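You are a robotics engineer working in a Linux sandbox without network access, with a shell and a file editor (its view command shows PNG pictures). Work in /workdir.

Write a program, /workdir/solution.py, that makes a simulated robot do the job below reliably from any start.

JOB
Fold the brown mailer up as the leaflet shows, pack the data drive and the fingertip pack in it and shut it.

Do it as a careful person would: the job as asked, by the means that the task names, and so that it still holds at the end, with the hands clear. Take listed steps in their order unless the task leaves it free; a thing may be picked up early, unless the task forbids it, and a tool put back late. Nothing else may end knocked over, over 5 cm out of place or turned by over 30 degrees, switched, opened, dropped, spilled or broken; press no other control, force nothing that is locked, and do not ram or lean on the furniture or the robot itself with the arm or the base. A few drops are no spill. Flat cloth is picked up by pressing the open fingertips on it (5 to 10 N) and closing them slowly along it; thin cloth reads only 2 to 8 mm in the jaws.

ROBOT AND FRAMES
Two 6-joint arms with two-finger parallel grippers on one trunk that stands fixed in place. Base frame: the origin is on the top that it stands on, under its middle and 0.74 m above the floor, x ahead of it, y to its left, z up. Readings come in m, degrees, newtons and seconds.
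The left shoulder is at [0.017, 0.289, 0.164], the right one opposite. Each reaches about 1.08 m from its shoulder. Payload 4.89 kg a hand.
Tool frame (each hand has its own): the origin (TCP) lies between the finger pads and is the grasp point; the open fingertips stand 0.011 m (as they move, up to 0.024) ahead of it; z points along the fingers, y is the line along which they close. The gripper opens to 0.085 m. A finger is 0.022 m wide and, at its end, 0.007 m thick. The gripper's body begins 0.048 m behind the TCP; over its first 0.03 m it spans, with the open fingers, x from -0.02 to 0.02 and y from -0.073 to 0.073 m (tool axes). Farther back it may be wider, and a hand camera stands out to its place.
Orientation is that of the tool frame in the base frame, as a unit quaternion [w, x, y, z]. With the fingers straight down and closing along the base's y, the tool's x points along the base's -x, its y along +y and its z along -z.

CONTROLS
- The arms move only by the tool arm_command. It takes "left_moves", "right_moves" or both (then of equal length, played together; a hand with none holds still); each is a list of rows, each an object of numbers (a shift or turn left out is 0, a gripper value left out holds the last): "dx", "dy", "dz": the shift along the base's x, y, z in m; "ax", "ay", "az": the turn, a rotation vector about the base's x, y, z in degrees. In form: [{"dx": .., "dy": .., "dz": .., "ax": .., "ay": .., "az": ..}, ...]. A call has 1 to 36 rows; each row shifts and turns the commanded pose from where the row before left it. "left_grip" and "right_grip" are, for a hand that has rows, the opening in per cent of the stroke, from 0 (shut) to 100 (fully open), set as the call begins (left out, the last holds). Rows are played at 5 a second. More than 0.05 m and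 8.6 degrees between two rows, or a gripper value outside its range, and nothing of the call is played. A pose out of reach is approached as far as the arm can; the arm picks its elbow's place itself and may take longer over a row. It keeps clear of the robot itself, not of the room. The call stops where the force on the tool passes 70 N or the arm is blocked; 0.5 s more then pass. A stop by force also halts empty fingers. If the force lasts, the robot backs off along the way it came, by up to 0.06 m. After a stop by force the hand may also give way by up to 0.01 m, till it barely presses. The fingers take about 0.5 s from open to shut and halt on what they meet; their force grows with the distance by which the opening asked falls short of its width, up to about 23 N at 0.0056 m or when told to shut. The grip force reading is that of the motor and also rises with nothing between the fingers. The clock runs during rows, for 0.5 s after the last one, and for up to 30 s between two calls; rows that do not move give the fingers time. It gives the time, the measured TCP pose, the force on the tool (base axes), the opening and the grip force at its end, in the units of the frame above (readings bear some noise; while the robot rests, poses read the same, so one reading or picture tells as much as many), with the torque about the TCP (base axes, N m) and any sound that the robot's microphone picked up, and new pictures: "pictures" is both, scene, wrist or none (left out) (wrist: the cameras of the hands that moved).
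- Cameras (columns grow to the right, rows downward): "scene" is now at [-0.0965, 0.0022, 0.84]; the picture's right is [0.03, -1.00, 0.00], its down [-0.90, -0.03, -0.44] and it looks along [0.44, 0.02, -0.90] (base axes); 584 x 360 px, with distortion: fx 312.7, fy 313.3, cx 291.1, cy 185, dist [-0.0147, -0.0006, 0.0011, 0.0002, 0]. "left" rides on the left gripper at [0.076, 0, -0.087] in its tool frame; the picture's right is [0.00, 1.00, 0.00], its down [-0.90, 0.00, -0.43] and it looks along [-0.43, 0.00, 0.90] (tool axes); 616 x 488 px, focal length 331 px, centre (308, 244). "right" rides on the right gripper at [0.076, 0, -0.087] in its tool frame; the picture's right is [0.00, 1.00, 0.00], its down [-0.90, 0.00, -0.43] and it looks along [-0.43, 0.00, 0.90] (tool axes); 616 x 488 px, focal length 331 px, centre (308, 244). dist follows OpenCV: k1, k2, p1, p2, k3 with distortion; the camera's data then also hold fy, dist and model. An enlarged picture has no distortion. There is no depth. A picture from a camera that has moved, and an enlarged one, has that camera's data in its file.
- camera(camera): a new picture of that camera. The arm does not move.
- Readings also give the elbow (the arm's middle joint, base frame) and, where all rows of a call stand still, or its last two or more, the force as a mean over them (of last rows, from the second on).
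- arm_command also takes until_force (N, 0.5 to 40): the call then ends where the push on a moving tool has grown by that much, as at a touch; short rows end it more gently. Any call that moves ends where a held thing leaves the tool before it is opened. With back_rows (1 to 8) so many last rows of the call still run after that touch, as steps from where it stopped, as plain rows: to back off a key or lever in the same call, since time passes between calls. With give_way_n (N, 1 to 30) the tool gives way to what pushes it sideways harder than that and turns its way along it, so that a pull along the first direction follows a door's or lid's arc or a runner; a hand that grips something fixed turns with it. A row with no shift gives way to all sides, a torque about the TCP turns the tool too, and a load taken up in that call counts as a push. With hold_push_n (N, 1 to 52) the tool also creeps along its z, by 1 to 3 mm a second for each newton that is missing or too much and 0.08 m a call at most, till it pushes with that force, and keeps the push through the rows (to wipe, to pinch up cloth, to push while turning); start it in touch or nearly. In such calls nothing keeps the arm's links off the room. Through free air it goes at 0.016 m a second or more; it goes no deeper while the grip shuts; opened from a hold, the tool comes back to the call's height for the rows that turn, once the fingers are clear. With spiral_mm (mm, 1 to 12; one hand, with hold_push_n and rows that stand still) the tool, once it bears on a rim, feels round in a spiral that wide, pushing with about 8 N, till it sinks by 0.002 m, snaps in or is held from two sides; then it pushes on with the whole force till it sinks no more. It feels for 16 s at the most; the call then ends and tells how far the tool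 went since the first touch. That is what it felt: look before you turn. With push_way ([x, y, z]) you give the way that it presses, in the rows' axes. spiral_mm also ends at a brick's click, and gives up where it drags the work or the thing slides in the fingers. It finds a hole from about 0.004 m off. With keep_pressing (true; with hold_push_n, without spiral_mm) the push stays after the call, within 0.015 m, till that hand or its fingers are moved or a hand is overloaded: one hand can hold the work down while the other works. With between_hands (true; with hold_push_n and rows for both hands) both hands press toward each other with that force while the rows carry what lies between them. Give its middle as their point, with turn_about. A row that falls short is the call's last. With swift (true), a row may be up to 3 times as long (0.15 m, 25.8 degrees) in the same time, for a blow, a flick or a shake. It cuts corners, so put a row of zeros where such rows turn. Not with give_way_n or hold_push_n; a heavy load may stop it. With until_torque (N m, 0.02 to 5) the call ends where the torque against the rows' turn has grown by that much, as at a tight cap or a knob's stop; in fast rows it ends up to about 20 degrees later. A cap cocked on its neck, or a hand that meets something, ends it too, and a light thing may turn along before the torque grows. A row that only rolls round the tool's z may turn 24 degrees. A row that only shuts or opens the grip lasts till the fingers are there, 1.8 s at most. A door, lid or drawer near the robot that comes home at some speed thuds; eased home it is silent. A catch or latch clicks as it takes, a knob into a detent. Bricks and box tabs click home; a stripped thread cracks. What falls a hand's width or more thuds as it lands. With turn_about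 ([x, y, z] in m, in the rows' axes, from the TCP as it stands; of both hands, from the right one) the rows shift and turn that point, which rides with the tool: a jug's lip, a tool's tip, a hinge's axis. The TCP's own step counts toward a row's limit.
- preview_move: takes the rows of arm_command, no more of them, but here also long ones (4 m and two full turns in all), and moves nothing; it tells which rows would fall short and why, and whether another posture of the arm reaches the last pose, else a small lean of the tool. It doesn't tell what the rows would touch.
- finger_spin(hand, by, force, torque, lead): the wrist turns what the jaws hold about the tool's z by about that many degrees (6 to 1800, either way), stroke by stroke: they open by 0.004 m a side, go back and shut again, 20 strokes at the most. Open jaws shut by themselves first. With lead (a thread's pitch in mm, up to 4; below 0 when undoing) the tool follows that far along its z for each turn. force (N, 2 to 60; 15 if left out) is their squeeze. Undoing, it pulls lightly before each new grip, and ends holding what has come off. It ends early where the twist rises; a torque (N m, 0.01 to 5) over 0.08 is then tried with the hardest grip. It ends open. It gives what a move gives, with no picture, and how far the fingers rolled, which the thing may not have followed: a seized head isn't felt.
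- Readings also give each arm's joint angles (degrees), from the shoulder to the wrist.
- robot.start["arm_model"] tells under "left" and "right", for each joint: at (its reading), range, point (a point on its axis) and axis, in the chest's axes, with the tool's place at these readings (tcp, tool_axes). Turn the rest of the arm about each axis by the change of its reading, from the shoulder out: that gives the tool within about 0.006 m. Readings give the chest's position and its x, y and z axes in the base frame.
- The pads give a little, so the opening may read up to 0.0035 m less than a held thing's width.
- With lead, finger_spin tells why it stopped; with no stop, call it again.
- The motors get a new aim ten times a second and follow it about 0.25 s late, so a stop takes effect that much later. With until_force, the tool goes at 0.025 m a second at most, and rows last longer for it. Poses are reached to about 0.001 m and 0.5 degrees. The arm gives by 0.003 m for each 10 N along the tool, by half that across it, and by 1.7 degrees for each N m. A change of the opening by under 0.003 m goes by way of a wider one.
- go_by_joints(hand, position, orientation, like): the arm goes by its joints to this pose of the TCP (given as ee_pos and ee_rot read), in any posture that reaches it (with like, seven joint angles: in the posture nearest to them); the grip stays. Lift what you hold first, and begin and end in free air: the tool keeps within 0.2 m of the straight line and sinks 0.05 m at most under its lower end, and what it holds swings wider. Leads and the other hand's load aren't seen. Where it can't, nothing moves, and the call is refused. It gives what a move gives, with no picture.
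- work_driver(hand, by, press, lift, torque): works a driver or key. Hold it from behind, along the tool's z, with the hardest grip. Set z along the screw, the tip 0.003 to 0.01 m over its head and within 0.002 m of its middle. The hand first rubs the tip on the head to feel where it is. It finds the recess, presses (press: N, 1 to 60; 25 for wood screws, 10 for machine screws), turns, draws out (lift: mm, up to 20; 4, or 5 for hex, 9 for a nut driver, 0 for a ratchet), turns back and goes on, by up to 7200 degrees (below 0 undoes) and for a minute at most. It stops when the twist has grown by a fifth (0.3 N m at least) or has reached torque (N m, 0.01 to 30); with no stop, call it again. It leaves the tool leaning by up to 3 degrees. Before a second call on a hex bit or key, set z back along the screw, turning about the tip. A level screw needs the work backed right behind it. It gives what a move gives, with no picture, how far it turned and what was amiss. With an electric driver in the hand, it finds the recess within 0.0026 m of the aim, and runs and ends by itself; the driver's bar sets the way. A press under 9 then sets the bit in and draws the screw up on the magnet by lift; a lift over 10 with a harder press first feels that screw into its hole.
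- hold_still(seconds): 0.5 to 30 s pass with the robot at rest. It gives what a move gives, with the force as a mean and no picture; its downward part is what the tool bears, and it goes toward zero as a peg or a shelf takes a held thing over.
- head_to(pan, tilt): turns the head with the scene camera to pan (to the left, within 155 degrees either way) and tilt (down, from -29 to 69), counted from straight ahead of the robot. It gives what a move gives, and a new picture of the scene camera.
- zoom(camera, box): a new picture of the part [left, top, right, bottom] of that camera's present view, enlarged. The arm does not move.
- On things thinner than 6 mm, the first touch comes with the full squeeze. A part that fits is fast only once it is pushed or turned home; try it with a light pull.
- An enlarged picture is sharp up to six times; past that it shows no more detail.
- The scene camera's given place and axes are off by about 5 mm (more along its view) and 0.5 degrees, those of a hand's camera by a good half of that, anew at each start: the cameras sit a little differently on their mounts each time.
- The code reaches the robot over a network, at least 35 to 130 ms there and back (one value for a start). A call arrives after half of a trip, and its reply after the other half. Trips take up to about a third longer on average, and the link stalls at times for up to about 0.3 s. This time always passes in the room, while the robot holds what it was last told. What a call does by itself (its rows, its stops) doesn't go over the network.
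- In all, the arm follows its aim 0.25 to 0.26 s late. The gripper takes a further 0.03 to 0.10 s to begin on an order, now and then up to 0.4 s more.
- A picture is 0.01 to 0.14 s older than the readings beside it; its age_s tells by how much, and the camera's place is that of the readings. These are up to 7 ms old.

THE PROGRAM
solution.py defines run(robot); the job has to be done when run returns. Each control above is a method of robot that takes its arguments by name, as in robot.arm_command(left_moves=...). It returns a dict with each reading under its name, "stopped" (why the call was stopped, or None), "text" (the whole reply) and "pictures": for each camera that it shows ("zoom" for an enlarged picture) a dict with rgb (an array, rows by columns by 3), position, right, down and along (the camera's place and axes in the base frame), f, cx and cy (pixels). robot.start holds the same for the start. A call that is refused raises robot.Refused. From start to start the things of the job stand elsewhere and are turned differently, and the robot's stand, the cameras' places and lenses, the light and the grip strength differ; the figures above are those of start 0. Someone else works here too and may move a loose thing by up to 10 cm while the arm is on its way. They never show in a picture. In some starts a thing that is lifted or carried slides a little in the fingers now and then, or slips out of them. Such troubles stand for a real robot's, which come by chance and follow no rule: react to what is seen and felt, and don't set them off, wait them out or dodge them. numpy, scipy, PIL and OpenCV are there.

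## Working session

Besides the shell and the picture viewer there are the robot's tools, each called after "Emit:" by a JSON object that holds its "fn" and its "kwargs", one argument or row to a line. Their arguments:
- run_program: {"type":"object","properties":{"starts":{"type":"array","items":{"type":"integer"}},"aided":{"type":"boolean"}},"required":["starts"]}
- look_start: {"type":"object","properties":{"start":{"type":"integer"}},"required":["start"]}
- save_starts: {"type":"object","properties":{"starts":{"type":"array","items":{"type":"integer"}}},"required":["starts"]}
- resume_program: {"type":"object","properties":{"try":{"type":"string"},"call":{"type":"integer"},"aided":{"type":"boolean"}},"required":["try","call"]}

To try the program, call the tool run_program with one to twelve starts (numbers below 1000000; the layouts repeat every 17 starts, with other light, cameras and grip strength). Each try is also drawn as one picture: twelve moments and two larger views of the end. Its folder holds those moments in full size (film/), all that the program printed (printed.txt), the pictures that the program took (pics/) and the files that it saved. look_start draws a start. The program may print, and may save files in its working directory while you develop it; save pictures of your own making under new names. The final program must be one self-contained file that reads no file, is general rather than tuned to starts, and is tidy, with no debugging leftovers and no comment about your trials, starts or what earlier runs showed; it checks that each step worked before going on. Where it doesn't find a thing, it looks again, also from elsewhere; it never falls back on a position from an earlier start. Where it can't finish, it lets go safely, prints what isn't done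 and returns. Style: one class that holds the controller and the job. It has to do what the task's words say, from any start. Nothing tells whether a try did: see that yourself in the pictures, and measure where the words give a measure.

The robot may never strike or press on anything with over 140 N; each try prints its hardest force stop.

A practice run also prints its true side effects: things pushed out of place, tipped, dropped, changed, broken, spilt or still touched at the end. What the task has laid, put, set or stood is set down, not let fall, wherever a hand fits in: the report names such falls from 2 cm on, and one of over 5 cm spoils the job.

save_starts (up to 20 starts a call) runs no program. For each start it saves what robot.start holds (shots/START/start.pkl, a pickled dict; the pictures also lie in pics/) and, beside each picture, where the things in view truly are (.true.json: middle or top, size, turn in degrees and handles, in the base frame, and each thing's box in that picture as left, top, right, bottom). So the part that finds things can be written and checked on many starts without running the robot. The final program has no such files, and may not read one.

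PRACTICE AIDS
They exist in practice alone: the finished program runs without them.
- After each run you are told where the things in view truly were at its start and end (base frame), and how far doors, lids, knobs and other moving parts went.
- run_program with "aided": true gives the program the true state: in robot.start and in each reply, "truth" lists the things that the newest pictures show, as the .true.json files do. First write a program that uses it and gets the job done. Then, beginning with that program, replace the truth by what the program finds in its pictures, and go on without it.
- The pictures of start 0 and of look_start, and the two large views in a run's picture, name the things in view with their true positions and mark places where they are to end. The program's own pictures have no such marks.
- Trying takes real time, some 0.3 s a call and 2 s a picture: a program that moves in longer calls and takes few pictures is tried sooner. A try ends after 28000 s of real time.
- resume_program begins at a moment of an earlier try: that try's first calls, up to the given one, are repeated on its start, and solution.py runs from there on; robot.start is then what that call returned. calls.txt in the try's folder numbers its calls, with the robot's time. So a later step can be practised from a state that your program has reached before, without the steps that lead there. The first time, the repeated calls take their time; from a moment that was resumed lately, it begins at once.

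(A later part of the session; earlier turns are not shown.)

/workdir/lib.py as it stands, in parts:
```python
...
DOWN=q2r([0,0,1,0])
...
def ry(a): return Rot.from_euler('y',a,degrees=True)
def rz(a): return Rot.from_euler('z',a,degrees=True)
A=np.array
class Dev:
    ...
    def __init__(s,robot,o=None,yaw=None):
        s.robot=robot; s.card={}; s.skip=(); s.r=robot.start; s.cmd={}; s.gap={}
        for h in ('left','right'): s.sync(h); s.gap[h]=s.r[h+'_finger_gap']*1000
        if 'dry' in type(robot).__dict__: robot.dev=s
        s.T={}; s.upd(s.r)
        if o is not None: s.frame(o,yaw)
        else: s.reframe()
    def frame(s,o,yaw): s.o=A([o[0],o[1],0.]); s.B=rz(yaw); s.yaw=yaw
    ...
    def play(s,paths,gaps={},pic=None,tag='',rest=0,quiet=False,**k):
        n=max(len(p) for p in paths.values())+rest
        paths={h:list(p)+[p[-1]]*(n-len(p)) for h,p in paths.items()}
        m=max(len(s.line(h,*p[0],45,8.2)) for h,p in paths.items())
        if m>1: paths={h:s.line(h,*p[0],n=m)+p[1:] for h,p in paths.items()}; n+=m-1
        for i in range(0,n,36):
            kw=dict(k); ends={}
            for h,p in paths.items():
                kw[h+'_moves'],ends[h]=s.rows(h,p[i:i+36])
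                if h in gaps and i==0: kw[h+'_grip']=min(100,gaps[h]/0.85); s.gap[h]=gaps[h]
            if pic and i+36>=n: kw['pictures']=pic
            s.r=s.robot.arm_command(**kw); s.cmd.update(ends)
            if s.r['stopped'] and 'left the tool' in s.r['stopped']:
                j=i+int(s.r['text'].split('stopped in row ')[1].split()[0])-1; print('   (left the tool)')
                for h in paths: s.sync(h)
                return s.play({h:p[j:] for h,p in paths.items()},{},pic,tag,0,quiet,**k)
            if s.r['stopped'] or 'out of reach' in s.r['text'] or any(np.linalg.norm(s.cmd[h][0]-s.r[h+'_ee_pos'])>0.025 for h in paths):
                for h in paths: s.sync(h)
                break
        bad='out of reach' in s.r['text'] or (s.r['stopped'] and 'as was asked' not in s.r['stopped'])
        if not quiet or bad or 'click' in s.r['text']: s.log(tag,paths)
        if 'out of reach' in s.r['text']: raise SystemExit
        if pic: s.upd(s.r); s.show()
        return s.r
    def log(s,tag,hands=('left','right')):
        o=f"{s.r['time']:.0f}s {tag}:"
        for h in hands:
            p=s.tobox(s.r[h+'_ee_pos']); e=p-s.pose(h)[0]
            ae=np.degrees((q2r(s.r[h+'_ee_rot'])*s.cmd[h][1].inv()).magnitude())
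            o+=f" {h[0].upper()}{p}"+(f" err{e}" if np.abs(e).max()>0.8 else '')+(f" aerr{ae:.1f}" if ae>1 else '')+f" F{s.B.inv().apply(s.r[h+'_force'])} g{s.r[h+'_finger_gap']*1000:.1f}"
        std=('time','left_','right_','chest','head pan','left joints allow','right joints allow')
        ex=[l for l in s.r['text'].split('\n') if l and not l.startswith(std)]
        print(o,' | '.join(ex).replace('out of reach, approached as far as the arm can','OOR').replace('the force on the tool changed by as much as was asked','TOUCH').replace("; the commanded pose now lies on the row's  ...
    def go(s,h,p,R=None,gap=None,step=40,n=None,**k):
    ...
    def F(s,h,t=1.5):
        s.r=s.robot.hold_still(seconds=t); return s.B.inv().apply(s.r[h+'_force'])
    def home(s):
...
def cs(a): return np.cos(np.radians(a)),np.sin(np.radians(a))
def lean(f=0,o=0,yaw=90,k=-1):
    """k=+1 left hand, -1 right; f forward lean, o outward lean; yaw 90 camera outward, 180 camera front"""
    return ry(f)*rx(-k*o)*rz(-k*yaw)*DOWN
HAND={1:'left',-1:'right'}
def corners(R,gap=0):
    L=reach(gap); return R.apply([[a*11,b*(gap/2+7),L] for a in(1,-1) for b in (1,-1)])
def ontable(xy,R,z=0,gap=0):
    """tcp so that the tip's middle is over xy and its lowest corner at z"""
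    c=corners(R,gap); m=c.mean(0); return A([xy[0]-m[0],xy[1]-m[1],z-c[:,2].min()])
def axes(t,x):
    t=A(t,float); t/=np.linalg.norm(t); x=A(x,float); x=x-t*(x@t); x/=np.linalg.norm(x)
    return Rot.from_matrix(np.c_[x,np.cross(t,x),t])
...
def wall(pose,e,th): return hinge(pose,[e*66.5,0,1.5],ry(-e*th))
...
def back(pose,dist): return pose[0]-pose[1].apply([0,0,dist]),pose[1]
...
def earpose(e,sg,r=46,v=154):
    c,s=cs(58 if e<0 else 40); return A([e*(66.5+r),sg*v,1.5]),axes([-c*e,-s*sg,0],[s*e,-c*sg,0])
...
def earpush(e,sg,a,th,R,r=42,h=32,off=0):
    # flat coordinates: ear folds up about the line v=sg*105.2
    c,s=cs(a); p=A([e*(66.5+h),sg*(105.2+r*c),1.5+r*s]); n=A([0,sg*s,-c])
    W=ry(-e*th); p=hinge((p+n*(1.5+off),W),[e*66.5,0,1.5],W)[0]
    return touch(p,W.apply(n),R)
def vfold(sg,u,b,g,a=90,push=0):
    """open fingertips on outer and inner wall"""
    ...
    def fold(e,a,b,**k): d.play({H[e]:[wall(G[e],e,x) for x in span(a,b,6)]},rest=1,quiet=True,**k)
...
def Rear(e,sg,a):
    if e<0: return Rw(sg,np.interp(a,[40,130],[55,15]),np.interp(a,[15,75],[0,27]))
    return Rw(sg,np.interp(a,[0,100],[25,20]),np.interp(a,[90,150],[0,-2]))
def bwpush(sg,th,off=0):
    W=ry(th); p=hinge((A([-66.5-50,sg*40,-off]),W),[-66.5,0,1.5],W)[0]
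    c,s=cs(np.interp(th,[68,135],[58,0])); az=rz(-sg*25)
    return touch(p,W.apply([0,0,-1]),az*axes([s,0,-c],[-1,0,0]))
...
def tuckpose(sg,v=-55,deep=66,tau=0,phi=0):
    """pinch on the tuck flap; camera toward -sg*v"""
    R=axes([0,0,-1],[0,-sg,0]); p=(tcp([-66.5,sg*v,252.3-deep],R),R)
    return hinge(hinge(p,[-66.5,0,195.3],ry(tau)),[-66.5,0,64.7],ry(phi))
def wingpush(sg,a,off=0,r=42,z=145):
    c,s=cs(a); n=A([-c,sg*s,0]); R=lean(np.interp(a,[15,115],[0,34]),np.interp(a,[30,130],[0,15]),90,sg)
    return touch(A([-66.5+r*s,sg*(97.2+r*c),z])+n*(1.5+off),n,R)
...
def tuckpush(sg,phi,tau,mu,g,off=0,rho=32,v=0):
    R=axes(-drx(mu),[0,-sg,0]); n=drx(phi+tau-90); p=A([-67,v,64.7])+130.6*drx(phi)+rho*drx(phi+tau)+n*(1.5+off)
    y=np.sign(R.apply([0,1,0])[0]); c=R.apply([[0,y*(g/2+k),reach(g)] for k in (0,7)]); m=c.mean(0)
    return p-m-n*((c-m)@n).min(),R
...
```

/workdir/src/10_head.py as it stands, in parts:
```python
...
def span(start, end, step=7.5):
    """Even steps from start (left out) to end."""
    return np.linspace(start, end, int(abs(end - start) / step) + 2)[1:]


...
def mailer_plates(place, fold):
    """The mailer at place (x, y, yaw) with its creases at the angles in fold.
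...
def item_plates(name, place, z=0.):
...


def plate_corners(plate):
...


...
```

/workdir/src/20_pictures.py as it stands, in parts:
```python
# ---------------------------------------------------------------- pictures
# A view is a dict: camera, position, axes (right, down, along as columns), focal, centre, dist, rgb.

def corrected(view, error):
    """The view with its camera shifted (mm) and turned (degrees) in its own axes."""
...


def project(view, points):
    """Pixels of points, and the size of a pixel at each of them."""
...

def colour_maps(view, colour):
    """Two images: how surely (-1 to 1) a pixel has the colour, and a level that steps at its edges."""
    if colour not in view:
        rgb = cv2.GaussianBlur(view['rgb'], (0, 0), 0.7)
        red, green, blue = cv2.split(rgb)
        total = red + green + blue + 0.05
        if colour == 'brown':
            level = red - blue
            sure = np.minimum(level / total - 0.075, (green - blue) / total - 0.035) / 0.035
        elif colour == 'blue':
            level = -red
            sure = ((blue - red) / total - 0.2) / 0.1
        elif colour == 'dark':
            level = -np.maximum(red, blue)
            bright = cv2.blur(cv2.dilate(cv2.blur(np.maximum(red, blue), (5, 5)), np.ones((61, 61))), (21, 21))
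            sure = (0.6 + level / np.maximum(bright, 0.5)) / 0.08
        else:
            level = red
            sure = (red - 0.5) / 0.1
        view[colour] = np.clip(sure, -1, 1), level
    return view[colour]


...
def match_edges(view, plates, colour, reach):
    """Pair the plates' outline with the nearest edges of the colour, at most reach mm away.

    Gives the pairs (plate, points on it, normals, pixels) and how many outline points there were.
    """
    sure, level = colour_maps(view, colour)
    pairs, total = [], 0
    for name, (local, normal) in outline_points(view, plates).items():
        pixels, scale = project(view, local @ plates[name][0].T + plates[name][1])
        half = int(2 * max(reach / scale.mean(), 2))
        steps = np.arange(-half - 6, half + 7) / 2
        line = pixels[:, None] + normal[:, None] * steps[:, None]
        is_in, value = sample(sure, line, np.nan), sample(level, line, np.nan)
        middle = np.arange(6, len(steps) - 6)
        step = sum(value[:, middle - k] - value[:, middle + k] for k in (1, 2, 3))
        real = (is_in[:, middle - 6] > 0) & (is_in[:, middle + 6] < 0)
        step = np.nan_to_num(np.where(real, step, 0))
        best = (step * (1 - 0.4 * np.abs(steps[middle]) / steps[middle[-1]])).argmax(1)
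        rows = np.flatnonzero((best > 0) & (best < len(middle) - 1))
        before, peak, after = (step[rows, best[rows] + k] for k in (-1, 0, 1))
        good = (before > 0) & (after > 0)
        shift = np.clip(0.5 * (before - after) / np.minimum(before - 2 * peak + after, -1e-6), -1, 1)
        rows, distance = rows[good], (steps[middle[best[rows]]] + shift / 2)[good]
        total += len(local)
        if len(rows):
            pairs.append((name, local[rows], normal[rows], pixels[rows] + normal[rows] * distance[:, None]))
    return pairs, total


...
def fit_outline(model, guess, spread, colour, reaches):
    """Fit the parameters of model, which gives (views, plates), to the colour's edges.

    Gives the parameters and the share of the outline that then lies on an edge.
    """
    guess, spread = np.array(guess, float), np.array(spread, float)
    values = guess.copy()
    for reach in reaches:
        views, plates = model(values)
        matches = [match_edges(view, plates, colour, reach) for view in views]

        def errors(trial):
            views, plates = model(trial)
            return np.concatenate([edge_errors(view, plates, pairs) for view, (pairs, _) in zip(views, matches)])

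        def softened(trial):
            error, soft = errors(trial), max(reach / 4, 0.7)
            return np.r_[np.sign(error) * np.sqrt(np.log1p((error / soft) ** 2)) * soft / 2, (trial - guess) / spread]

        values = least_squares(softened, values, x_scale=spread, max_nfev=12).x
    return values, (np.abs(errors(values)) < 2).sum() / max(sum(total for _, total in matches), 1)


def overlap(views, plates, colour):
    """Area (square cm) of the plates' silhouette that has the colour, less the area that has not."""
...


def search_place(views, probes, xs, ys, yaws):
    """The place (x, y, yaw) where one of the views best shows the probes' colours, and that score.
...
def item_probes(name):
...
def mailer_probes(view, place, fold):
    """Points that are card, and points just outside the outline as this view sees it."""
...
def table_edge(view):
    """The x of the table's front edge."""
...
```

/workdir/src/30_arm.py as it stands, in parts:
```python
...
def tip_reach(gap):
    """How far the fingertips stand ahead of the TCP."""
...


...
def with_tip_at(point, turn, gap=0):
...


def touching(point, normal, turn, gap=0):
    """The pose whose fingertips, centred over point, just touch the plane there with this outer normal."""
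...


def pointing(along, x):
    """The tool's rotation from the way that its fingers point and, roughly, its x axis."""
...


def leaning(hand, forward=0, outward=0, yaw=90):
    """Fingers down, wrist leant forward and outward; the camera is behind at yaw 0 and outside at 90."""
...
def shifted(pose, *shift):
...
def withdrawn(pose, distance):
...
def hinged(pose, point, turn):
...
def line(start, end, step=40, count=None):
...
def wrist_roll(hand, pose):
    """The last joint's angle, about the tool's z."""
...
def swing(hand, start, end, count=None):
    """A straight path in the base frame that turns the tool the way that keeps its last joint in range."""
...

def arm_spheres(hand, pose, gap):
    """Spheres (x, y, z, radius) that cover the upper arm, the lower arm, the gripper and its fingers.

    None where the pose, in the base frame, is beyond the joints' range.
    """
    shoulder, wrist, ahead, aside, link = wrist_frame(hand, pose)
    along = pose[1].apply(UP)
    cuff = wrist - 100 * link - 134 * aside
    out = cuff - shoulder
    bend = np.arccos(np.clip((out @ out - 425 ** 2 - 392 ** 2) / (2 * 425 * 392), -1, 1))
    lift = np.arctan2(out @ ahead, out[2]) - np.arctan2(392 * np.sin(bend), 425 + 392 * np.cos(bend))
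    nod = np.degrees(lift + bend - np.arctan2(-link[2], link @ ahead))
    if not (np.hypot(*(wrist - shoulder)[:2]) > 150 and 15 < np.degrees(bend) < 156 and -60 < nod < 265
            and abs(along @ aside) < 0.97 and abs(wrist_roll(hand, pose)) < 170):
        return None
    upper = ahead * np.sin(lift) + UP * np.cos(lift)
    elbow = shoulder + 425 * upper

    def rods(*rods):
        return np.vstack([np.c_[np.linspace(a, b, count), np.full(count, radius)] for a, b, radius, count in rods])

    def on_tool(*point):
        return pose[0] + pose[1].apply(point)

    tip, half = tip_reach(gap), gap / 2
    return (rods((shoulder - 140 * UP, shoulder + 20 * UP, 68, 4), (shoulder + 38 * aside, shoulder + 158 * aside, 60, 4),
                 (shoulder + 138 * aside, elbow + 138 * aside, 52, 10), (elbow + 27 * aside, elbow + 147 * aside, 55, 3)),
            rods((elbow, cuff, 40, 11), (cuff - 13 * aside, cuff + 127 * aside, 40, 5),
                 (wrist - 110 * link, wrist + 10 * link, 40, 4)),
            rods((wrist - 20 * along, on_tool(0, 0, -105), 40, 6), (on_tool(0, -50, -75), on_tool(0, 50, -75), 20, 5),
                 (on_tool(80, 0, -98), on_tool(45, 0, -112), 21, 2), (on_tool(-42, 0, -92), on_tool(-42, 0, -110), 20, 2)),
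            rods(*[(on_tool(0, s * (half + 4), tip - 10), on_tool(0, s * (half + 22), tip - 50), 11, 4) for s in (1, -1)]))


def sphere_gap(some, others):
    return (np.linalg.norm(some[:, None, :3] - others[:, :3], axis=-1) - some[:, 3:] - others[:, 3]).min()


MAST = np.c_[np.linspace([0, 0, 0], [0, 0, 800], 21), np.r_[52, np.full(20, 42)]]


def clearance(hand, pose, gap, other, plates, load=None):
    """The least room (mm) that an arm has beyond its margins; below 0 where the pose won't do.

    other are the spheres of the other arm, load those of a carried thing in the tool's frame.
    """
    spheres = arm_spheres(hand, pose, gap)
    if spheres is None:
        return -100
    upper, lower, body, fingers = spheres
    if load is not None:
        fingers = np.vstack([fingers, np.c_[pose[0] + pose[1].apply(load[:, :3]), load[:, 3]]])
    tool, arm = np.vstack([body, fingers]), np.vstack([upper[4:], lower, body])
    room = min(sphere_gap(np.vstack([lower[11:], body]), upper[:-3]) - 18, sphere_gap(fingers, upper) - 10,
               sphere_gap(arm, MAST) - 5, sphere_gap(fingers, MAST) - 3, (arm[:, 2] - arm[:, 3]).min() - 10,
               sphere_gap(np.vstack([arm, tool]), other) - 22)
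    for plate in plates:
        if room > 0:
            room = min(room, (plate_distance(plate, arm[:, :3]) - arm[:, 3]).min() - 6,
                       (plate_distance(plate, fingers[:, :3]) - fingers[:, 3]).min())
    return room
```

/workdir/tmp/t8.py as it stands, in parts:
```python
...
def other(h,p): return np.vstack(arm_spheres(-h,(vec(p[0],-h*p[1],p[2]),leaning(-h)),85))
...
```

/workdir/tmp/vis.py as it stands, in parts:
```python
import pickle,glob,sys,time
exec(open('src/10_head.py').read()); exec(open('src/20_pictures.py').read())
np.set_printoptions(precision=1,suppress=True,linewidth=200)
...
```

```bash
cd /workdir; grep -rh -i "preview\|fall short" runs/*/printed.txt | cut -c1-330 | sort | uniq -c | sort -rn | head -8; grep -rh -i "heard" runs/*/printed.txt | cut -c1-250 | head; grep -l preview runs/*/solution.py | head -3; cat runs/033*/printed.txt | cut -c1-230; tail -12 runs/033*/solution.py; tail -22 runs/030*/solution.py
```

```text
      1 {'stopped': None, 'text': "right hand would fall short: row 21, 22, 23, 24, 25, 26, 27, 28, 29, 30 (row 21: the arm would meet the robot's body; short by 0.012 m and 2.0 degrees; another posture of the arm reaches the last pose)", 'right hand would fall short': "row 21, 22, 23, 24, 25, 26, 27, 28, 29, 30 (row 21: the arm would m
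      1 {'stopped': None, 'text': "right hand would fall short: row 21, 22, 23, 24, 25, 26, 27, 28, 29, 30 (row 21: the arm would meet the robot's body; short by 0.005 m and 2.0 degrees; another posture of the arm reaches the last pose)", 'right hand would fall short': "row 21, 22, 23, 24, 25, 26, 27, 28, 29, 30 (row 21: the arm would m
366s seat: R[  -8.1 -101.1   90.9] err[ 0.7 -0.1  8.1] F[-7.   2.2 24.1] g0.0 heard: click, click
runs/009_start10/solution.py
runs/010_start10/solution.py
460s prefold: R[ 11.1 -54.2 167.1] err[0.9 0.8 0.9] F[-0.3  0.3  2. ] g2.6 
   T  BW=91 FW=89 LBE=90 LFE=90 LIW=85 LLW=93 LOW=90 LWT=94 lid=14 [box [ 1. -6.  2.] yaw 0 tilt 1] RLW=92 RWT=94 TF=105
   T  BW=91 FW=89 LBE=90 LFE=90 LIW=85 LLW=93 LOW=90 LWT=94 lid=3 [box [ 2. -7.  2.] yaw 0 tilt 0] RLW=92 RWT=94 TF=58
478s 33: R[ 21.2   0.6 189.9] err[1.5 0.6 0.9] F[-0.1 -0.4  2.5] g42.2 
   T  BW=91 FW=89 LFE=90 LIW=85 LLW=93 LWT=94 lid=28 [box [1. 0. 2.] yaw 0 tilt 0] RFE=90 RIW=86 RLW=92 RWT=94 TF=90
488s back: L[-80.8  28.1  55.9] F[-0.4 -0.1  0.5] g85.4 
492s 52: R[ 42.4   0.4 149.8] err[1.3 0.4 1.9] F[2.  0.3 3. ] g42.2 
   T  BW=91 FW=89 LFE=90 LIW=85 LLW=93 LWT=94 lid=48 [box [-1. -1.  2.] yaw 0 tilt 0] RIW=86 RLW=92 ROW=90 RWT=94 TF=100
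shift -3.387870996181242
494s 62: R[ 47.4   0.  127.3] err[1.2 0.  1.2] F[ 3.  -0.2  2.5] g42.2 
   T  BW=91 FW=89 LFE=90 LIW=85 LLW=93 LWT=94 lid=57 [box [ 0.4 -1.   2. ] yaw -1 tilt 0] RIW=86 RLW=92 ROW=90 RWT=94 TF=108
496s 68: R[ 49.7  -0.2 114.4] err[ 1.4 -0.2  1.3] F[ 3.6 -0.4  1.9] g42.2 
   T  BW=91 FW=89 LFE=90 LLW=93 LWT=94 lid=63 [box [ 0.4 -1.   2. ] yaw -1 tilt 0] RFE=90 RIW=86 RLW=92 ROW=90 RWT=94 TF=110
498s 74: R[ 52.7  -0.3 101.8] err[ 2.  -0.3  1.8] F[ 5.3 -0.9  4.4] g43.5 
   T  BW=91 FW=89 LFE=90 LLW=93 LWT=94 lid=70 [box [-0.6 -1.   2. ] yaw -1 tilt 0] RFE=90 RIW=86 RLW=92 ROW=90 RWT=94 TF=107
A [21.2  0.  92.5]
500s open: R[67.5  0.4 91.5] err[0.1 0.4 1.1] F[0.  0.1 0.2] g69.9 
   T  BW=91 FW=88 LFE=90 LLW=93 LWT=94 lid=70 [box [ 1.4 -1.   2. ] yaw -1 tilt 0] RFE=90 RIW=86 RLW=92 ROW=90 RWT=94 TF=101
512s down: R[72.6  0.4 59.9] F[-0.4  0.   2. ] g70.2 
   T  FW=88 LFE=90 LIW=85 LLW=93 LWT=94 lid=89 [box [ 2.4 -1.   2. ] yaw -1 tilt 0] RFE=90 RIW=86 RLW=92 ROW=90 RWT=94 TF=91
   T  FW=88 LFE=90 LIW=85 LLW=93 LWT=94 lid=89 [box [ 2.4 -1.   2. ] yaw -1 tilt 0] RFE=90 RIW=86 RLW=92 ROW=90 RWT=94 TF=91
   T  FW=88 LFE=90 LIW=85 LLW=93 LOW=90 LWT=94 [box [ 2.4 -1.   2. ] yaw -1 tilt 0] RFE=90 RIW=86 RLW=92 ROW=90 RWT=94 TF=91
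        if a==33:
            e=(d.tobox(d.r[W+'_ee_pos'])-B)[0]-(d.tobox(d.r[F+'_ee_pos'])-d.pose(F)[0])[0]-1.5; print('shift',e); d.frame(d.o+d.B.apply([e/1000,0,0]),d.yaw)
    p,R=d.pose(F); y=np.sign(R.apply([0,1,0])[0]); Af=p+R.apply([0,-y*g/2,reach(g)]); print('A',Af)
    g2=70; Q=lambda phi,off=0:(A([-66,0,64.7])+100*drx(phi)+(1.5+off)*drx(phi-90)-R.apply([0,-y*g2/2,reach(g2)]),R)
    d.go(F,*Q(73),gap=g2,n=3,rest=1,tag='open'); d.look('right' if sg>0 else 'left')
    d.go(W,B+[-12,0,0],quiet=True); d.go(W,B+[-12,sg*40,190],quiet=True); park(d,W)
    d.play({F:[Q(a) for a in span(73,91,1.5)]},rest=1,tag='down'); d.F(F,8); d.zoombox()
    d.up(F,80); d.zoombox(); park(d,F); d.F(F,10); d.zoombox()
def run(robot):
    d=Dev(robot,(0.279,0.004),0); d.scam=robot.head_to(pan=0,tilt=63)['pictures']['scene']
    sg=1; d.gap['right']=0; d.gap['left']=0
    park(d,'left'); prefold(d,sg); shut(d,sg)
def vlid(sg,phi,tau,g,v=0):
    def dr(x): c,s=cs(x); return A([s,0,c])
    H=A([-66.5,v,64.7])+130.6*dr(phi); a=H+1.5*dr(phi-90); b=H+1.5*dr(phi+tau-90)
    rho=(g-np.linalg.norm(a-b))/(2*cs(tau/2)[0]); R=axes(dr(phi+tau/2+90),[0,-sg,0])
    return tcp((a-rho*dr(phi)+b+rho*dr(phi+tau))/2,R,reach(g)),R
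def holdfw(d,F,sg,a=80):
    def hold(th,up=0): return wall(back((A([66.5+46,-sg*62,1.5]),axes([-1,0,0],[0,-sg,0])),up),1,th)
    d.go(F,d.pose(F)[0]+[0,0,50],quiet=True)
    swing(d,F,*hold(a,80),gap=60,quiet=True); d.go(F,*hold(a),quiet=True); d.grip(F,0,quiet=True)
    d.play({F:[hold(x) for x in span(a,89)]},rest=1,tag='fw'); d.card['FW']=89; d.skip=()
def run(robot):
    d=Dev(robot,(0.2535,0.002),-50); d.scam=robot.head_to(pan=0,tilt=63)['pictures']['scene']
    sg=1; W=HAND[sg]; F=HAND[-sg]; d.gap[F]=0
    seat(d,W,sg)
    park(d,W); carry(d,[F],0.255,0.03,0,quiet=True); letgo(d,F); park(d,F); d.zoombox(); d.reframe()
    sg=-1; W,F=F,W
    holdfw(d,F,sg,88); carry(d,[F],0.255,0,-50*sg,quiet=True); d.zoombox()
    ears(d,W,sg,{1:89,-1:86})
    side(d,W,sg); roll(d,W,sg); seat(d,W,sg); d.skip=()
    park(d,W); carry(d,[F],0.275,0,0,quiet=True); letgo(d,F); park(d,F); d.zoombox(); d.reframe()
    wing(d,-1); letgo(d,'left',90); park(d,'left'); wing(d,1)
    d.head(150,0)
```

```bash
cd /workdir; cat > src/40_poses.py <<'E'
# ---------------------------------------------------------------- hand poses on the mailer (box frame)

def with_wall(pose, end, angle):
    """A pose given on the flat end wall, when that wall stands at angle."""
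    return hinged(pose, vec(end * END_CREASE, 0, CARD / 2), ry(-end * angle))


def corner_finger(hand, side, room, z):
    """A shut finger in the corner between an ear and a side flap; the two hands take opposite corners."""
    end = -hand * side
    return touching((end * (75 + room), hand * (EAR_END + 11 + room), z), UP, leaning(hand, -10 * end, -10))


def ear_pinch(end, side, angle, away=0):
    c, s = cs(58 if end == BACK else 40)
    pose = vec(end * (END_CREASE + 46), side * 154, CARD / 2), pointing((-c * end, -s * side, 0), (s * end, -c * side, 0))
    return with_wall(withdrawn(pose, away), end, angle)


def back_wall_push(side, angle, away=0):
    point, turn = with_wall((vec(-END_CREASE - 50, side * 40, -away), Rot.identity()), BACK, angle)
    c, s = cs(np.interp(angle, [68, 135], [58, 0]))
    return touching(point, turn.apply(-UP), rz(-side * 25) * pointing((s, 0, -c), (-1, 0, 0)))


def front_wall_pinch(hand, angle, away=0):
    pose = vec(END_CREASE + 46 + away, hand * 62, CARD / 2), pointing((-1, 0, 0), (0, hand, 0))
    return with_wall(pose, FRONT, angle)


def from_side(side, inward, forward=0):
    """Fingers tilted from straight down toward the box's middle; the wrist leans to the front."""
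    (ci, si), (cf, sf) = cs(inward), cs(forward)
    return pointing((-sf, -side * si * cf, -ci * cf), (1, 0, 0))


def ear_push(end, side, angle, wall, away=0):
    if end == BACK:
        tool = from_side(side, np.interp(angle, [40, 130], [55, 15]), np.interp(angle, [15, 75], [0, 27]))
    else:
        tool = from_side(side, np.interp(angle, [0, 100], [25, 20]), np.interp(angle, [90, 150], [0, -2]))
    c, s = cs(angle)
    normal = vec(0, side * s, -c)
    flat = vec(end * (END_CREASE + 32), side * (EAR_CREASE + 42 * c), CARD / 2 + 42 * s) + normal * (CARD / 2 + away)
    point, turn = with_wall((flat, Rot.identity()), end, wall)
    return touching(point, turn.apply(normal), tool)


def side_wall_push(side, angle, away=0):
    c, s = cs(angle)
    normal = vec(0, side * s, -c)
    point = vec(30, side * (SIDE_CREASE + 40 * c), CARD / 2 + 40 * s) + normal * (CARD / 2 + away)
    return touching(point, normal, from_side(side, np.interp(angle, [0, 60], [100, 90])))


def side_roll(side, bend, gap):
    """Open fingertips astride the upright outer wall and the inner wall, which is bent over by bend."""
    def way(angle):
        return vec(*cs(angle))
    crease = vec(SIDE_CREASE, CARD / 2 + WALL)
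    outer = crease + CARD / 2 * way(0)
    inner = crease + WALL_TOP * way(90 + bend / 2) + CARD / 2 * way(bend)
    depth = min((gap - np.linalg.norm(inner - outer)) / (2 * cs(bend / 2)[0]), 52) if bend < 170 else 48
    v, z = (outer - depth * way(90) + inner + depth * way(90 + bend)) / 2
    tool = from_side(side, 90 - bend / 2, np.interp(bend, [40, 130], [0, 20]))
    return with_tip_at((np.interp(bend, [40, 130], [15, 0]), side * v, z), tool, gap)


def tuck_pinch(hand, depth=66, lid=0, tuck=0):
    """A pinch from above on the tuck flap of the upright lid, carried along by the two creases."""
    pose = with_tip_at((-END_CREASE, hand * 55, CARD / 2 + WALL + LID + TUCK - depth), pointing(-UP, (0, hand, 0)))
    pose = hinged(pose, vec(-END_CREASE, 0, CARD / 2 + WALL + LID), ry(tuck))
    return hinged(pose, vec(-END_CREASE, 0, CARD / 2 + WALL), ry(lid))


def wing_push(side, angle, away=0):
    c, s = cs(angle)
    normal = vec(-c, side * s, 0)
    point = vec(-END_CREASE + 42 * s, side * (WING_CREASE + 42 * c), 145) + normal * (CARD / 2 + away)
    return touching(point, normal, leaning(side, np.interp(angle, [15, 115], [0, 34]), np.interp(angle, [30, 130], [0, 15])))


def tipped(angle):
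    """The upward direction tipped toward the front wall."""
    c, s = cs(angle)
    return vec(s, 0, c)


def tuck_push(hand, lid, gap, away=0):
    """The front finger on the tuck flap: as it brings the lid down, it bends the flap in behind the front wall."""
    tuck = np.interp(lid, [6, 20, 35, 55, 66, 73], [56, 76, 92, 110, 115, 112])
    tool = pointing(-tipped(np.interp(lid, [6, 33, 55], [0, 26, 32])), (0, hand, 0))
    normal = tipped(lid + tuck - 90)
    point = vec(-67, 0, CARD / 2 + WALL) + LID * tipped(lid) + 32 * tipped(lid + tuck) + normal * (CARD / 2 + away)
    front = np.sign(tool.apply((0, 1, 0))[0])
    tip = tool.apply([(0, front * (gap / 2 + thick), tip_reach(gap)) for thick in (0, 7)])
    return point - tip.mean(0) - normal * ((tip - tip.mean(0)) @ normal).min(), tool


def lid_press(hand, lid, gap):
    """The rear finger of the same hand on top of the lid."""
    tool = pointing(-tipped(32), (0, hand, 0))
    rear = -np.sign(tool.apply((0, 1, 0))[0])
    point = vec(-66, 0, CARD / 2 + WALL) + 100 * tipped(lid) + CARD / 2 * tipped(lid - 90)
    return point - tool.apply((0, rear * gap / 2, tip_reach(gap))), tool


def item_grasp(place, z, lean, spin, offset=0):
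    """Jaws across a thing at place (x, y, yaw), wrist leant along its length, lowest fingertip corner at z."""
    point = vec(*place[:2], z) + rz(place[2]).apply((offset, 0, 0))
    return touching(point, UP, rz(place[2]) * ry(lean) * rz(spin) * DOWN, 50)


def to_base(place, pose):
    turn = rz(place[2])
    return vec(*place[:2], 0) + turn.apply(pose[0]), turn * pose[1]


def to_box(place, pose):
    turn = rz(-place[2])
    return turn.apply(pose[0] - vec(*place[:2], 0)), turn * pose[1]


E
python - <<'E'
# check the ported poses against the validated ones in lib.py
import sys; sys.path.insert(0,'/workdir')
import lib
for f in ('10_head','20_pictures','30_arm','40_poses'): exec(open(f'/workdir/src/{f}.py').read())
def d(a,b): return max(np.abs(a[0]-b[0]).max(),np.degrees((a[1]*b[1].inv()).magnitude()))
w={}
def t(n,a,b): w[n]=max(w.get(n,0),d(a,b))
for sg in(1,-1):
  for a in (0,33,77,120,150):
    for e in (1,-1):
        t('ep',ear_pinch(e,sg,a,20),lib.wall(lib.back(lib.earpose(e,sg),20),e,a)); t('ear',ear_push(e,sg,a,82,3),lib.earpush(e,sg,a,82,lib.Rear(e,sg,a),off=3))
        S=-sg*e; t('cage',corner_finger(e,sg,3,2),(lib.ontable([S*78,e*181.2],lib.lean(-10*S,-10,90,e),2),lib.lean(-10*S,-10,90,e)))
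    t('bw',back_wall_push(sg,a,4),lib.bwpush(sg,a,4)); t('roll',side_roll(sg,a,50),lib.vfold(sg,np.interp(a,[40,130],[15,0]),a,50))
    t('tuck',tuck_pinch(-sg,38,a/5,a),lib.tuckpose(sg,deep=38,tau=a,phi=a/5)); t('wing',wing_push(sg,a,3),lib.wingpush(sg,a,3))
    phi=a/2; t('tp',tuck_push(-sg,phi,42,2),lib.tuckpush(sg,phi,np.interp(phi,[6,20,35,55,66,73],[56,76,92,110,115,112]),np.interp(phi,[6,33,55],[0,26,32]),42,2))
    t('fw',front_wall_pinch(-sg,a,9),lib.wall(lib.back((lib.A([66.5+46,-sg*62,1.5]),lib.axes([-1,0,0],[0,-sg,0])),9),1,a))
print(w)
E
```

```text
{'ep': 0, 'ear': 0, 'cage': 0, 'bw': 0, 'roll': np.float64(0.09999999999999432), 'tuck': 0, 'wing': 0, 'tp': 0, 'fw': 0}
```

```bash
cd /workdir; python - <<'E'
s=open('src/20_pictures.py').read()
s=s.replace("# A view is a dict: camera, position, axes (right, down, along as columns), focal, centre, dist, rgb.",
"# A view is a dict: camera, position, axes (right, down, along as columns), focal, centre, dist,\n# rgb (the table is white at 1) and clear (0 where the robot is in the way).")
s=s.replace("view[colour] = np.clip(sure, -1, 1), level","view[colour] = np.clip(sure, -1, 1) * view['clear'], level")
s=s.replace("        total += len(local)\n","        total += (np.abs(is_in[:, [half, half + 12]]) > 0).all(1).sum()\n")
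s=s.replace("""def colour_maps(view, colour):""",'''def clear_of(view, spheres):
    """An image that is 0 where the spheres are seen, else 1."""
    clear = np.ones(view['rgb'].shape[:2], np.float32)
    spheres = spheres[(spheres[:, :3] - view['position']) @ view['axes'][:, 2] > spheres[:, 3] + 20]
    for (x, y), size, radius in zip(*project(view, spheres[:, :3]), spheres[:, 3]):
        cv2.circle(clear, (int(x), int(y)), int((radius + 3) / size), 0, -1)
    return clear


def colour_maps(view, colour):''')
s=s.replace("max_nfev=12","max_nfev=6")
open('src/20_pictures.py','w').write(s)
s=open('src/40_poses.py').read()
s=s.replace('''def tuck_push(hand, lid, gap, away=0):
    """The front finger on the tuck flap: as it brings the lid down, it bends the flap in behind the front wall."""
    tuck = np.interp(lid, [6, 20, 35, 55, 66, 73], [56, 76, 92, 110, 115, 112])
''','''def tuck_push(hand, lid, tuck, gap, away=0):
    """The front finger on the outside of the tuck flap, where it both bends the flap and brings the lid down."""
''')
open('src/40_poses.py','w').write(s)
s=open('src/30_arm.py').read()
s=s.replace('''def arm_spheres(hand, pose, gap):
    """Spheres (x, y, z, radius) that cover the upper arm, the lower arm, the gripper and its fingers.

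    None where the pose, in the base frame, is beyond the joints' range.
    """''','''def arm_model(hand, pose, gap):
    """Whether the joints reach a pose in the base frame, and the spheres (x, y, z, radius) that then cover
    the upper arm, the lower arm, the gripper and its fingers."""''')
s=s.replace('''    if not (np.hypot(*(wrist - shoulder)[:2]) > 150 and 15 < np.degrees(bend) < 156 and -60 < nod < 265
            and abs(along @ aside) < 0.97 and abs(wrist_roll(hand, pose)) < 170):
        return None
''','''    reached = (np.hypot(*(wrist - shoulder)[:2]) > 150 and 15 < np.degrees(bend) < 156 and -60 < nod < 265
               and abs(along @ aside) < 0.97 and abs(wrist_roll(hand, pose)) < 170)
''')
i=s.index("    def rods(*rods):"); j=s.index("def sphere_gap")
s=s[:i]+'''    def on_tool(*point):
        return pose[0] + turn @ point

    tip, half, turn = tip_reach(gap), gap / 2, pose[1].as_matrix()
    upper_arm = rods((shoulder - 140 * UP, shoulder + 20 * UP, 66, 4),
                     (shoulder + 38 * aside, shoulder + 158 * aside, 60, 4),
                     (shoulder + 138 * aside, elbow + 138 * aside, 52, 10),
                     (elbow + 27 * aside, elbow + 147 * aside, 55, 3))
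    lower_arm = rods((elbow, cuff, 40, 11), (cuff - 13 * aside, cuff + 127 * aside, 40, 5),
                     (wrist - 110 * link, wrist + 10 * link, 40, 4))
    gripper = rods((wrist - 20 * along, on_tool(0, 0, -105), 40, 6), (on_tool(0, -50, -75), on_tool(0, 50, -75), 20, 5),
                   (on_tool(80, 0, -98), on_tool(45, 0, -112), 21, 2), (on_tool(-42, 0, -92), on_tool(-42, 0, -110), 20, 2))
    fingers = rods(*[(on_tool(0, s * (half + 3), tip - 10), on_tool(0, s * (half + 22), tip - 55), 11, 6) for s in (1, -1)])
    return reached, (upper_arm, lower_arm, gripper, fingers)


def rods(*rods):
    """Rows of spheres, each row given by its two ends, the radius and their number."""
    return np.array([(*(a + (b - a) * i / (count - 1)), radius) for a, b, radius, count in rods for i in range(count)])


'''+s[j:]
s=s.replace("MAST = np.c_[np.linspace([0, 0, 0], [0, 0, 800], 21), np.r_[52, np.full(20, 42)]]","MAST = rods((0 * UP, 20 * UP, 50, 2), (60 * UP, 780 * UP, 42, 19))")
s=s.replace('''    spheres = arm_spheres(hand, pose, gap)
    if spheres is None:
        return -100
    upper, lower, body, fingers = spheres
''','''    reached, (upper, lower, body, fingers) = arm_model(hand, pose, gap)
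    if not reached:
        return -100
''')
open('src/30_arm.py','w').write(s)
E
cat > src/50_control.py <<'E'
# ---------------------------------------------------------------- the controller and the job

class MailerJob:
    """A step that goes wrong raises RuntimeError; the hands are then cleared and the step begins anew."""

    def __init__(self, robot):
        self.robot = robot
        self.reply = robot.start
        self.aim = {hand: self.measured(hand) for hand in HAND}
        self.gap = {hand: self.opening(hand) for hand in HAND}
        self.clicks = 0
        self.white = {}
        self.camera_error = {camera: np.zeros(6) for camera in ('scene', 'left', 'right')}
        self.scene = None
        self.edge = None
        self.place = vec(280, 0, 0)
        self.fold = {('outer', LEFT): 0, ('outer', RIGHT): 0}
        self.seen = {}
        self.first_side = LEFT
        self.items = {}
        self.packed = set()

    # ------------------------------------------------------------ moving

    def call(self, control, **arguments):
        self.reply = getattr(self.robot, control)(**arguments)
        self.clicks += self.reply['text'].count('click')

    def measured(self, hand):
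        w, x, y, z = self.reply[HAND[hand] + '_ee_rot']
        return np.array(self.reply[HAND[hand] + '_ee_pos']) * 1000, Rot.from_quat([x, y, z, w])

    def opening(self, hand):
        return self.reply[HAND[hand] + '_finger_gap'] * 1000

    def force(self, hand):
        return np.array(self.reply[HAND[hand] + '_force'])

    def wait(self, seconds):
        self.call('hold_still', seconds=seconds)

    def play(self, paths, gap=None, rest=0, carrying=False, **options):
        """Take hands along paths in the base frame, in step. Tells whether until_force ended the move."""
        length = max(len(path) for path in paths.values()) + rest
        steps = [dict(self.aim)]
        for i in range(length):
            goals = {hand: path[min(i, len(path) - 1)] for hand, path in paths.items()}
            count = max(rows_between(steps[-1][hand], goal) for hand, goal in goals.items())
            parts = [line(steps[-1][hand], goal, count=count) for hand, goal in goals.items()]
            steps += [dict(zip(goals, poses)) for poses in zip(*parts)]
        steps = steps[1:]
        grips = {}
        if gap is not None:
            self.gap.update(dict.fromkeys(paths, gap))
            grips = {HAND[hand] + '_grip': min(gap / 0.85, 100) for hand in paths}
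        while steps:
            batch, steps = steps[:36], steps[36:]
            routes = {hand: [self.aim[hand]] + [step[hand] for step in batch] for hand in paths}
            moves = {HAND[hand] + '_moves': as_rows(route) for hand, route in routes.items()}
            self.call('arm_command', **moves, **grips, **options)
            self.aim.update(batch[-1])
            grips = {}
            stop = self.reply['stopped']
            lag = max(np.linalg.norm(self.measured(hand)[0] - self.aim[hand][0]) for hand in paths)
            if not stop and lag < 25 and 'out of reach' not in self.reply['text']:
                continue
            for hand, route in routes.items():
                row, self.aim[hand] = nearest_on(route, self.measured(hand))
                if "lies on the row's line" not in self.reply['text']:
                    self.aim[hand] = self.measured(hand)
            if stop and 'as was asked' in stop:
                return True
            if not stop or 'left the tool' not in stop or carrying:
                raise RuntimeError(stop or 'a pose is out of reach')
            return self.play({hand: [step[hand] for step in batch[row:] + steps] for hand in paths}, **options)
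        return False

    def follow(self, hand, poses, **options):
        """Along poses in the box frame."""
        return self.play({hand: [to_base(self.place, pose) for pose in poses]}, **options)

    def sweep(self, hand, pose_at, start, end, step, **options):
        return self.follow(hand, [pose_at(angle) for angle in span(start, end, step)], **options)

    def reach(self, hand, pose, step=40, count=None, **options):
        """Straight to a pose in the box frame."""
        return self.play({hand: line(self.aim[hand], to_base(self.place, pose), step, count)}, **options)

    def reach_both(self, goals, step=40, **options):
        """Both hands straight to poses in the base frame."""
        count = max(len(line(self.aim[hand], goal, step)) for hand, goal in goals.items())
        self.play({hand: line(self.aim[hand], goal, count=count) for hand, goal in goals.items()}, **options)

    def swing_to(self, hand, pose, **options):
        """Through free air to a pose in the box frame."""
        self.play({hand: swing(hand, self.aim[hand], to_base(self.place, pose))}, **options)

    def shift(self, hand, u, v, z, **options):
        return self.reach(hand, shifted(to_box(self.place, self.aim[hand]), u, v, z), **options)

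    def withdraw(self, hand, distance, **options):
        self.play({hand: line(self.aim[hand], withdrawn(self.aim[hand], distance))}, **options)

    def grip(self, hand, gap, rest=0):
        self.play({hand: [self.aim[hand]] * 3}, gap, rest)

    def let_go(self, hand, distance=80):
        self.grip(hand, max(self.gap[hand], 50))
        self.withdraw(hand, distance)

    def check_pinch(self, hand):
        if not 1 < self.opening(hand) < 6:
            raise RuntimeError(f'the {HAND[hand]} hand has no hold of the card')

    def carry(self, hands, goal):
        """Slide the mailer, which these hands hold, to the place goal."""
        goal = np.array(goal, float)
        count = int(np.linalg.norm(goal[:2] - self.place[:2]) / 12 + abs(goal[2] - self.place[2]) / 4) + 2
        self.play({hand: [to_base(place, to_box(self.place, self.aim[hand]))
                          for place in np.linspace(self.place, goal, count)[1:]] for hand in hands}, rest=1)
        self.place = goal
        for hand in hands:
            self.check_pinch(hand)

    # ------------------------------------------------------------ finding ways

    def spheres(self, hand, pose=None):
        return np.vstack(arm_model(hand, pose or self.aim[hand], self.gap[hand])[1])

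    def obstacles(self, mailer=None, besides=None):
        """The standing panels of the mailer (as it is, unless given) and the things that lie about."""
        plates = [plate for name, plate in (mailer or mailer_plates(self.place, self.fold)).items()
                  if name[0] not in ('ear', 'top', 'inner') and plate_corners(plate)[:, 2].max() > 10]
        return plates + [item_plates(name, place)[name] for name, place in self.items.items()
                         if name != besides and name not in self.packed]

    def travel(self, hand, goal, gap=None):
        """Round whatever is in the way to a pose in the base frame."""
        path = route(hand, self.aim[hand], goal, 85, self.spheres(-hand), self.obstacles())
        if path is None:
            raise RuntimeError(f'the {HAND[hand]} arm finds no free way')
        self.play({hand: path}, gap)

    def park(self, hand):
        self.travel(hand, parked(hand), gap=85)
        if np.linalg.norm(self.measured(hand)[0] - self.aim[hand][0]) > 3:
            self.aim[hand] = self.measured(hand)

    def clear_hands(self):
        """Let go of the card, back out along the fingers and park."""
        busy = [hand for hand in HAND if np.linalg.norm(self.aim[hand][0] - parked(hand)[0]) > 10]
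        busy.sort(key=lambda hand: 1 < self.opening(hand) < 6)
        for hand in busy:
            try:
                if self.opening(hand) > 1:
                    self.grip(hand, min(self.opening(hand) + 25, 85))
                if self.aim[hand][0][2] < 250:
                    self.withdraw(hand, 70)
            except RuntimeError:
                self.shift(hand, 0, 0, 30)
        for hand in sorted(busy, key=lambda hand: -hand * self.aim[hand][0][1]):
            self.park(hand)

    # ------------------------------------------------------------ looking

    def make_view(self, camera, picture):
        rgb = picture['rgb'].astype(np.float32)
        if camera not in self.white:
            pixels = rgb[::4, ::4].reshape(-1, 3)
            self.white[camera] = np.median(pixels[pixels.min(1) >= np.percentile(pixels.min(1), 80)], 0)
        dist = picture.get('dist')
        view = corrected(dict(camera=camera, position=np.array(picture['position']) * 1000,
                              axes=np.c_[picture['right'], picture['down'], picture['along']],
                              focal=vec(picture['f'], picture.get('fy', picture['f'])),
                              centre=vec(picture['cx'], picture['cy']) - 0.5,
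                              dist=np.zeros(5) if dist is None else dist, rgb=rgb / self.white[camera]),
                         self.camera_error[camera])
        view['clear'] = clear_of(view, np.vstack([MAST[:4]] + [self.spheres(hand) for hand in HAND]))
        return view

    def view(self, camera):
        return self.make_view(camera, self.robot.camera(camera=camera)['pictures'][camera])

    def zoom(self, points, margin):
        """The scene camera's enlarged view of points, with a margin in mm."""
        pixels, scale = project(self.scene, points)
        size = vec(*self.scene['rgb'].shape[1::-1])
        low, high = pixels.min(0) - margin / scale.mean(), pixels.max(0) + margin / scale.mean()
        half = size / 2 * np.clip(((high - low) / size).max(), 0.17, 0.95)
        middle = np.clip((low + high) / 2, half, size - half)
        box = [int(value) for value in (*(middle - half), *(middle + half))]
        return self.make_view('scene', self.robot.zoom(camera='scene', box=box)['pictures']['zoom'])

    def fit_mailer(self, views, place):
        """The mailer's place and crease angles that suit the views, and the share of its outline found."""
        creases = list(self.fold)
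        values, share = fit_outline(lambda x: (views, mailer_plates(x[:3], dict(zip(creases, x[3:])))),
                                    [*place, *self.fold.values()], [20, 20, 8] + [3] * len(creases), 'brown', (14, 6, 3))
        return values[:3], dict(zip(creases, values[3:])), share

    def look(self, hands=(), doubts=()):
        """Find the mailer's place anew, and tell how far that is from the old one.

        Each doubt lists other angles that some creases may have; those that the pictures bear out go into fold.
        """
        before = self.place
        corners = np.vstack([plate_corners(plate) for plate in mailer_plates(self.place, self.fold).values()])
        hand_views = [self.view(HAND[hand]) for hand in hands]
        for margin in (30, 160):
            views = [self.zoom(corners, margin)] + hand_views
            self.place, self.seen, share = self.fit_mailer(views, before)
            if share < 0.6:
                shifts = np.arange(-150, 151, 10)
                found, _ = search_place(views[:1], mailer_probes(views[0], before, self.fold), before[0] + shifts,
                                        before[1] + shifts, before[2] + np.arange(-44, 45, 4))
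                self.place, self.seen, share = max((self.place, self.seen, share), self.fit_mailer(views, found),
                                                   key=lambda fit: fit[2])
            for others in doubts:
                fits = [overlap(views, mailer_plates(self.place, {**self.seen, **other}), 'brown') for other in others]
                if max(fits) > overlap(views, mailer_plates(self.place, self.seen), 'brown') + 3:
                    self.fold.update(others[int(np.argmax(fits))])
                    self.place, self.seen, share = self.fit_mailer(views, self.place)
            if share > 0.45:
                return np.linalg.norm(self.place[:2] - before[:2]) + 3 * abs(self.place[2] - before[2])
        self.place = before
        raise RuntimeError('the mailer is not seen')

    def survey(self):
        """Find the blank, the table's edge and the things; the blank's outline also trues up the cameras."""
        self.call('head_to', pan=0, tilt=66)
        self.camera_error = dict.fromkeys(self.camera_error, np.zeros(6))
        views = []
        for pose_of in (lambda hand: overview(hand, 380, 150, 22, 0), lambda hand: overview(hand, 440, 300, 0, 90)):
            count = max(len(swing(hand, self.aim[hand], pose_of(hand))) for hand in HAND)
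            self.play({hand: swing(hand, self.aim[hand], pose_of(hand), count) for hand in HAND}, gap=85, rest=2)
            views += [self.view(HAND[hand]) for hand in HAND]
        self.scene = self.make_view('scene', self.robot.camera(camera='scene')['pictures']['scene'])
        views.append(self.zoom(np.array([(x, y, 0.) for x in (-40, 470) for y in (-420, 420)]), 0))
        found, _ = search_place(views[-1:], mailer_probes(views[-1], self.place, {}), np.arange(60, 450, 10),
                                np.arange(-320, 321, 10), np.arange(-180, 180, 4))
        cameras = list(self.camera_error)

        def model(values):
            errors = dict(zip(cameras, values[3:].reshape(3, 6)))
            return [corrected(view, errors[view['camera']]) for view in views], mailer_plates(values[:3], {})

        spread = [50, 50, 20, 4, 4, 8, 0.5, 0.5, 0.5] + [3, 3, 4, 0.3, 0.3, 0.3] * 2
        values, share = fit_outline(model, np.r_[found, np.zeros(18)], spread, 'brown', (30, 18, 8, 3, 3))
        if share < 0.7:
            raise RuntimeError('the flat blank is not seen')
        views = model(values)[0]
        self.place, self.camera_error = values[:3], dict(zip(cameras, values[3:].reshape(3, 6)))
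        self.edge = table_edge(views[-1])
        for name in ITEMS:
            self.spot_item(name, views)
        for hand in HAND:
            self.park(hand)

    def spot_item(self, name, views, near=None, least=0.7):
        """Look for a thing in views, near a place or anywhere on the table; tell whether it is there."""
        if near is None:
            xs, ys = np.arange(-50, self.edge, 6), np.arange(-660, 661, 6)
        else:
            xs, ys = (middle + np.arange(-130, 131, 4) for middle in near[:2])
        results = [search_place([view], item_probes(name), xs, ys, np.arange(-90, 90, 10)) for view in views]
        place, score = max(results, key=lambda result: result[1])
        if score < least:
            return False
        views = [view for view, result in zip(views, results)
                 if result[1] > score - 0.15 and np.linalg.norm(result[0][:2] - place[:2]) < 15]
        self.items[name] = fit_outline(lambda x: (views, item_plates(name, x)), place, [10, 10, 10], ITEMS[name][1],
                                       (6, 3))[0]
        return True

    def find_item(self, name):
        """Look for a thing where it was, then all over the table from one vantage after the other."""
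        last = self.items.get(name)
        if last is not None and self.spot_item(name, [self.zoom(vec(*last[:2], 0)[None], 130)], last, 0.8):
            return
        side = LEFT if last is None or last[1] > 0 else RIGHT
        for vantage in ((400, 200, 22, 0), (420, 400, 20, 110), (440, 60, 5, 0), (360, 330, 35, 0), (440, 520, 20, 0)):
            for hand in (side, -side):
                self.travel(hand, overview(hand, *vantage), gap=85)
                half = np.array([(x, hand * y, 0.) for x in (-40, self.edge) for y in (-50, 600)])
                found = self.spot_item(name, [self.view(HAND[hand]), self.zoom(half, 0)])
                self.park(hand)
                if found:
                    return
        raise RuntimeError(f'the {name} is not seen')

E
cat >> src/30_arm.py <<'E'
def path_clearance(hand, path, *surroundings):
    room = np.inf
    for pose in path[::-1]:
        room = min(room, clearance(hand, pose, *surroundings))
        if room < 0:
            break
    return room


def route(hand, start, end, *surroundings):
    """A free path in the base frame: straight, or by a point further up or out. None if there is none.

    From a start that is itself too near something, the path may not come any nearer.
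    """
    least = min(clearance(hand, start, *surroundings) - 3, 0)
    direct = swing(hand, start, end)
    middle = swing(hand, start, end, 2)[0]
    detours = [[shifted(start, x, 0, z)] for x, z in ((0, 70), (70, 30))]
    detours += [[shifted(middle, x, hand * y, z)] for x, y, z in ((60, 0, 40), (130, 0, 60), (60, 0, 160), (200, 60, 160))]
    detours += [[shifted(start, x, 0, z), shifted(end, x, 0, z)] for x, z in ((0, 120), (100, 100), (60, 220))]
    for stops in [[]] + detours:
        stops = [start, *stops, end]
        path = direct if len(stops) == 2 else [pose for a, b in zip(stops, stops[1:]) for pose in swing(hand, a, b)]
        if all(clearance(hand, pose, *surroundings) >= (least if i < 4 else 0) for i, pose in enumerate(path)):
            return path
    return None


def parked(hand):
    """Out of the way, with the hand's camera on the mailer."""
    return vec(430, 320 * hand, 260), leaning(hand, 12, 22)


def overview(hand, x, y, lean, yaw):
    return vec(x, y * hand, 285), leaning(hand, lean, 0, yaw)


def rows_between(start, end):
    turn = np.degrees((end[1] * start[1].inv()).magnitude())
    return int(max(np.linalg.norm(end[0] - start[0]) / 48, turn / 8.4)) + 1


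def as_rows(poses):
    steps = [np.r_[(b[0] - a[0]) / 1000, np.degrees((b[1] * a[1].inv()).as_rotvec())] for a, b in zip(poses, poses[1:])]
    return [dict(zip(('dx', 'dy', 'dz', 'ax', 'ay', 'az'), step.tolist())) for step in steps]


def nearest_on(poses, pose):
    """The row of a path, and the pose within it, that are nearest to a pose."""
    fine = [(row, between) for row, (a, b) in enumerate(zip(poses, poses[1:])) for between in [a] + line(a, b, 0.3)]
    return min(fine, key=lambda entry: np.linalg.norm(entry[1][0] - pose[0]))


E
```

```text
(no output)
```

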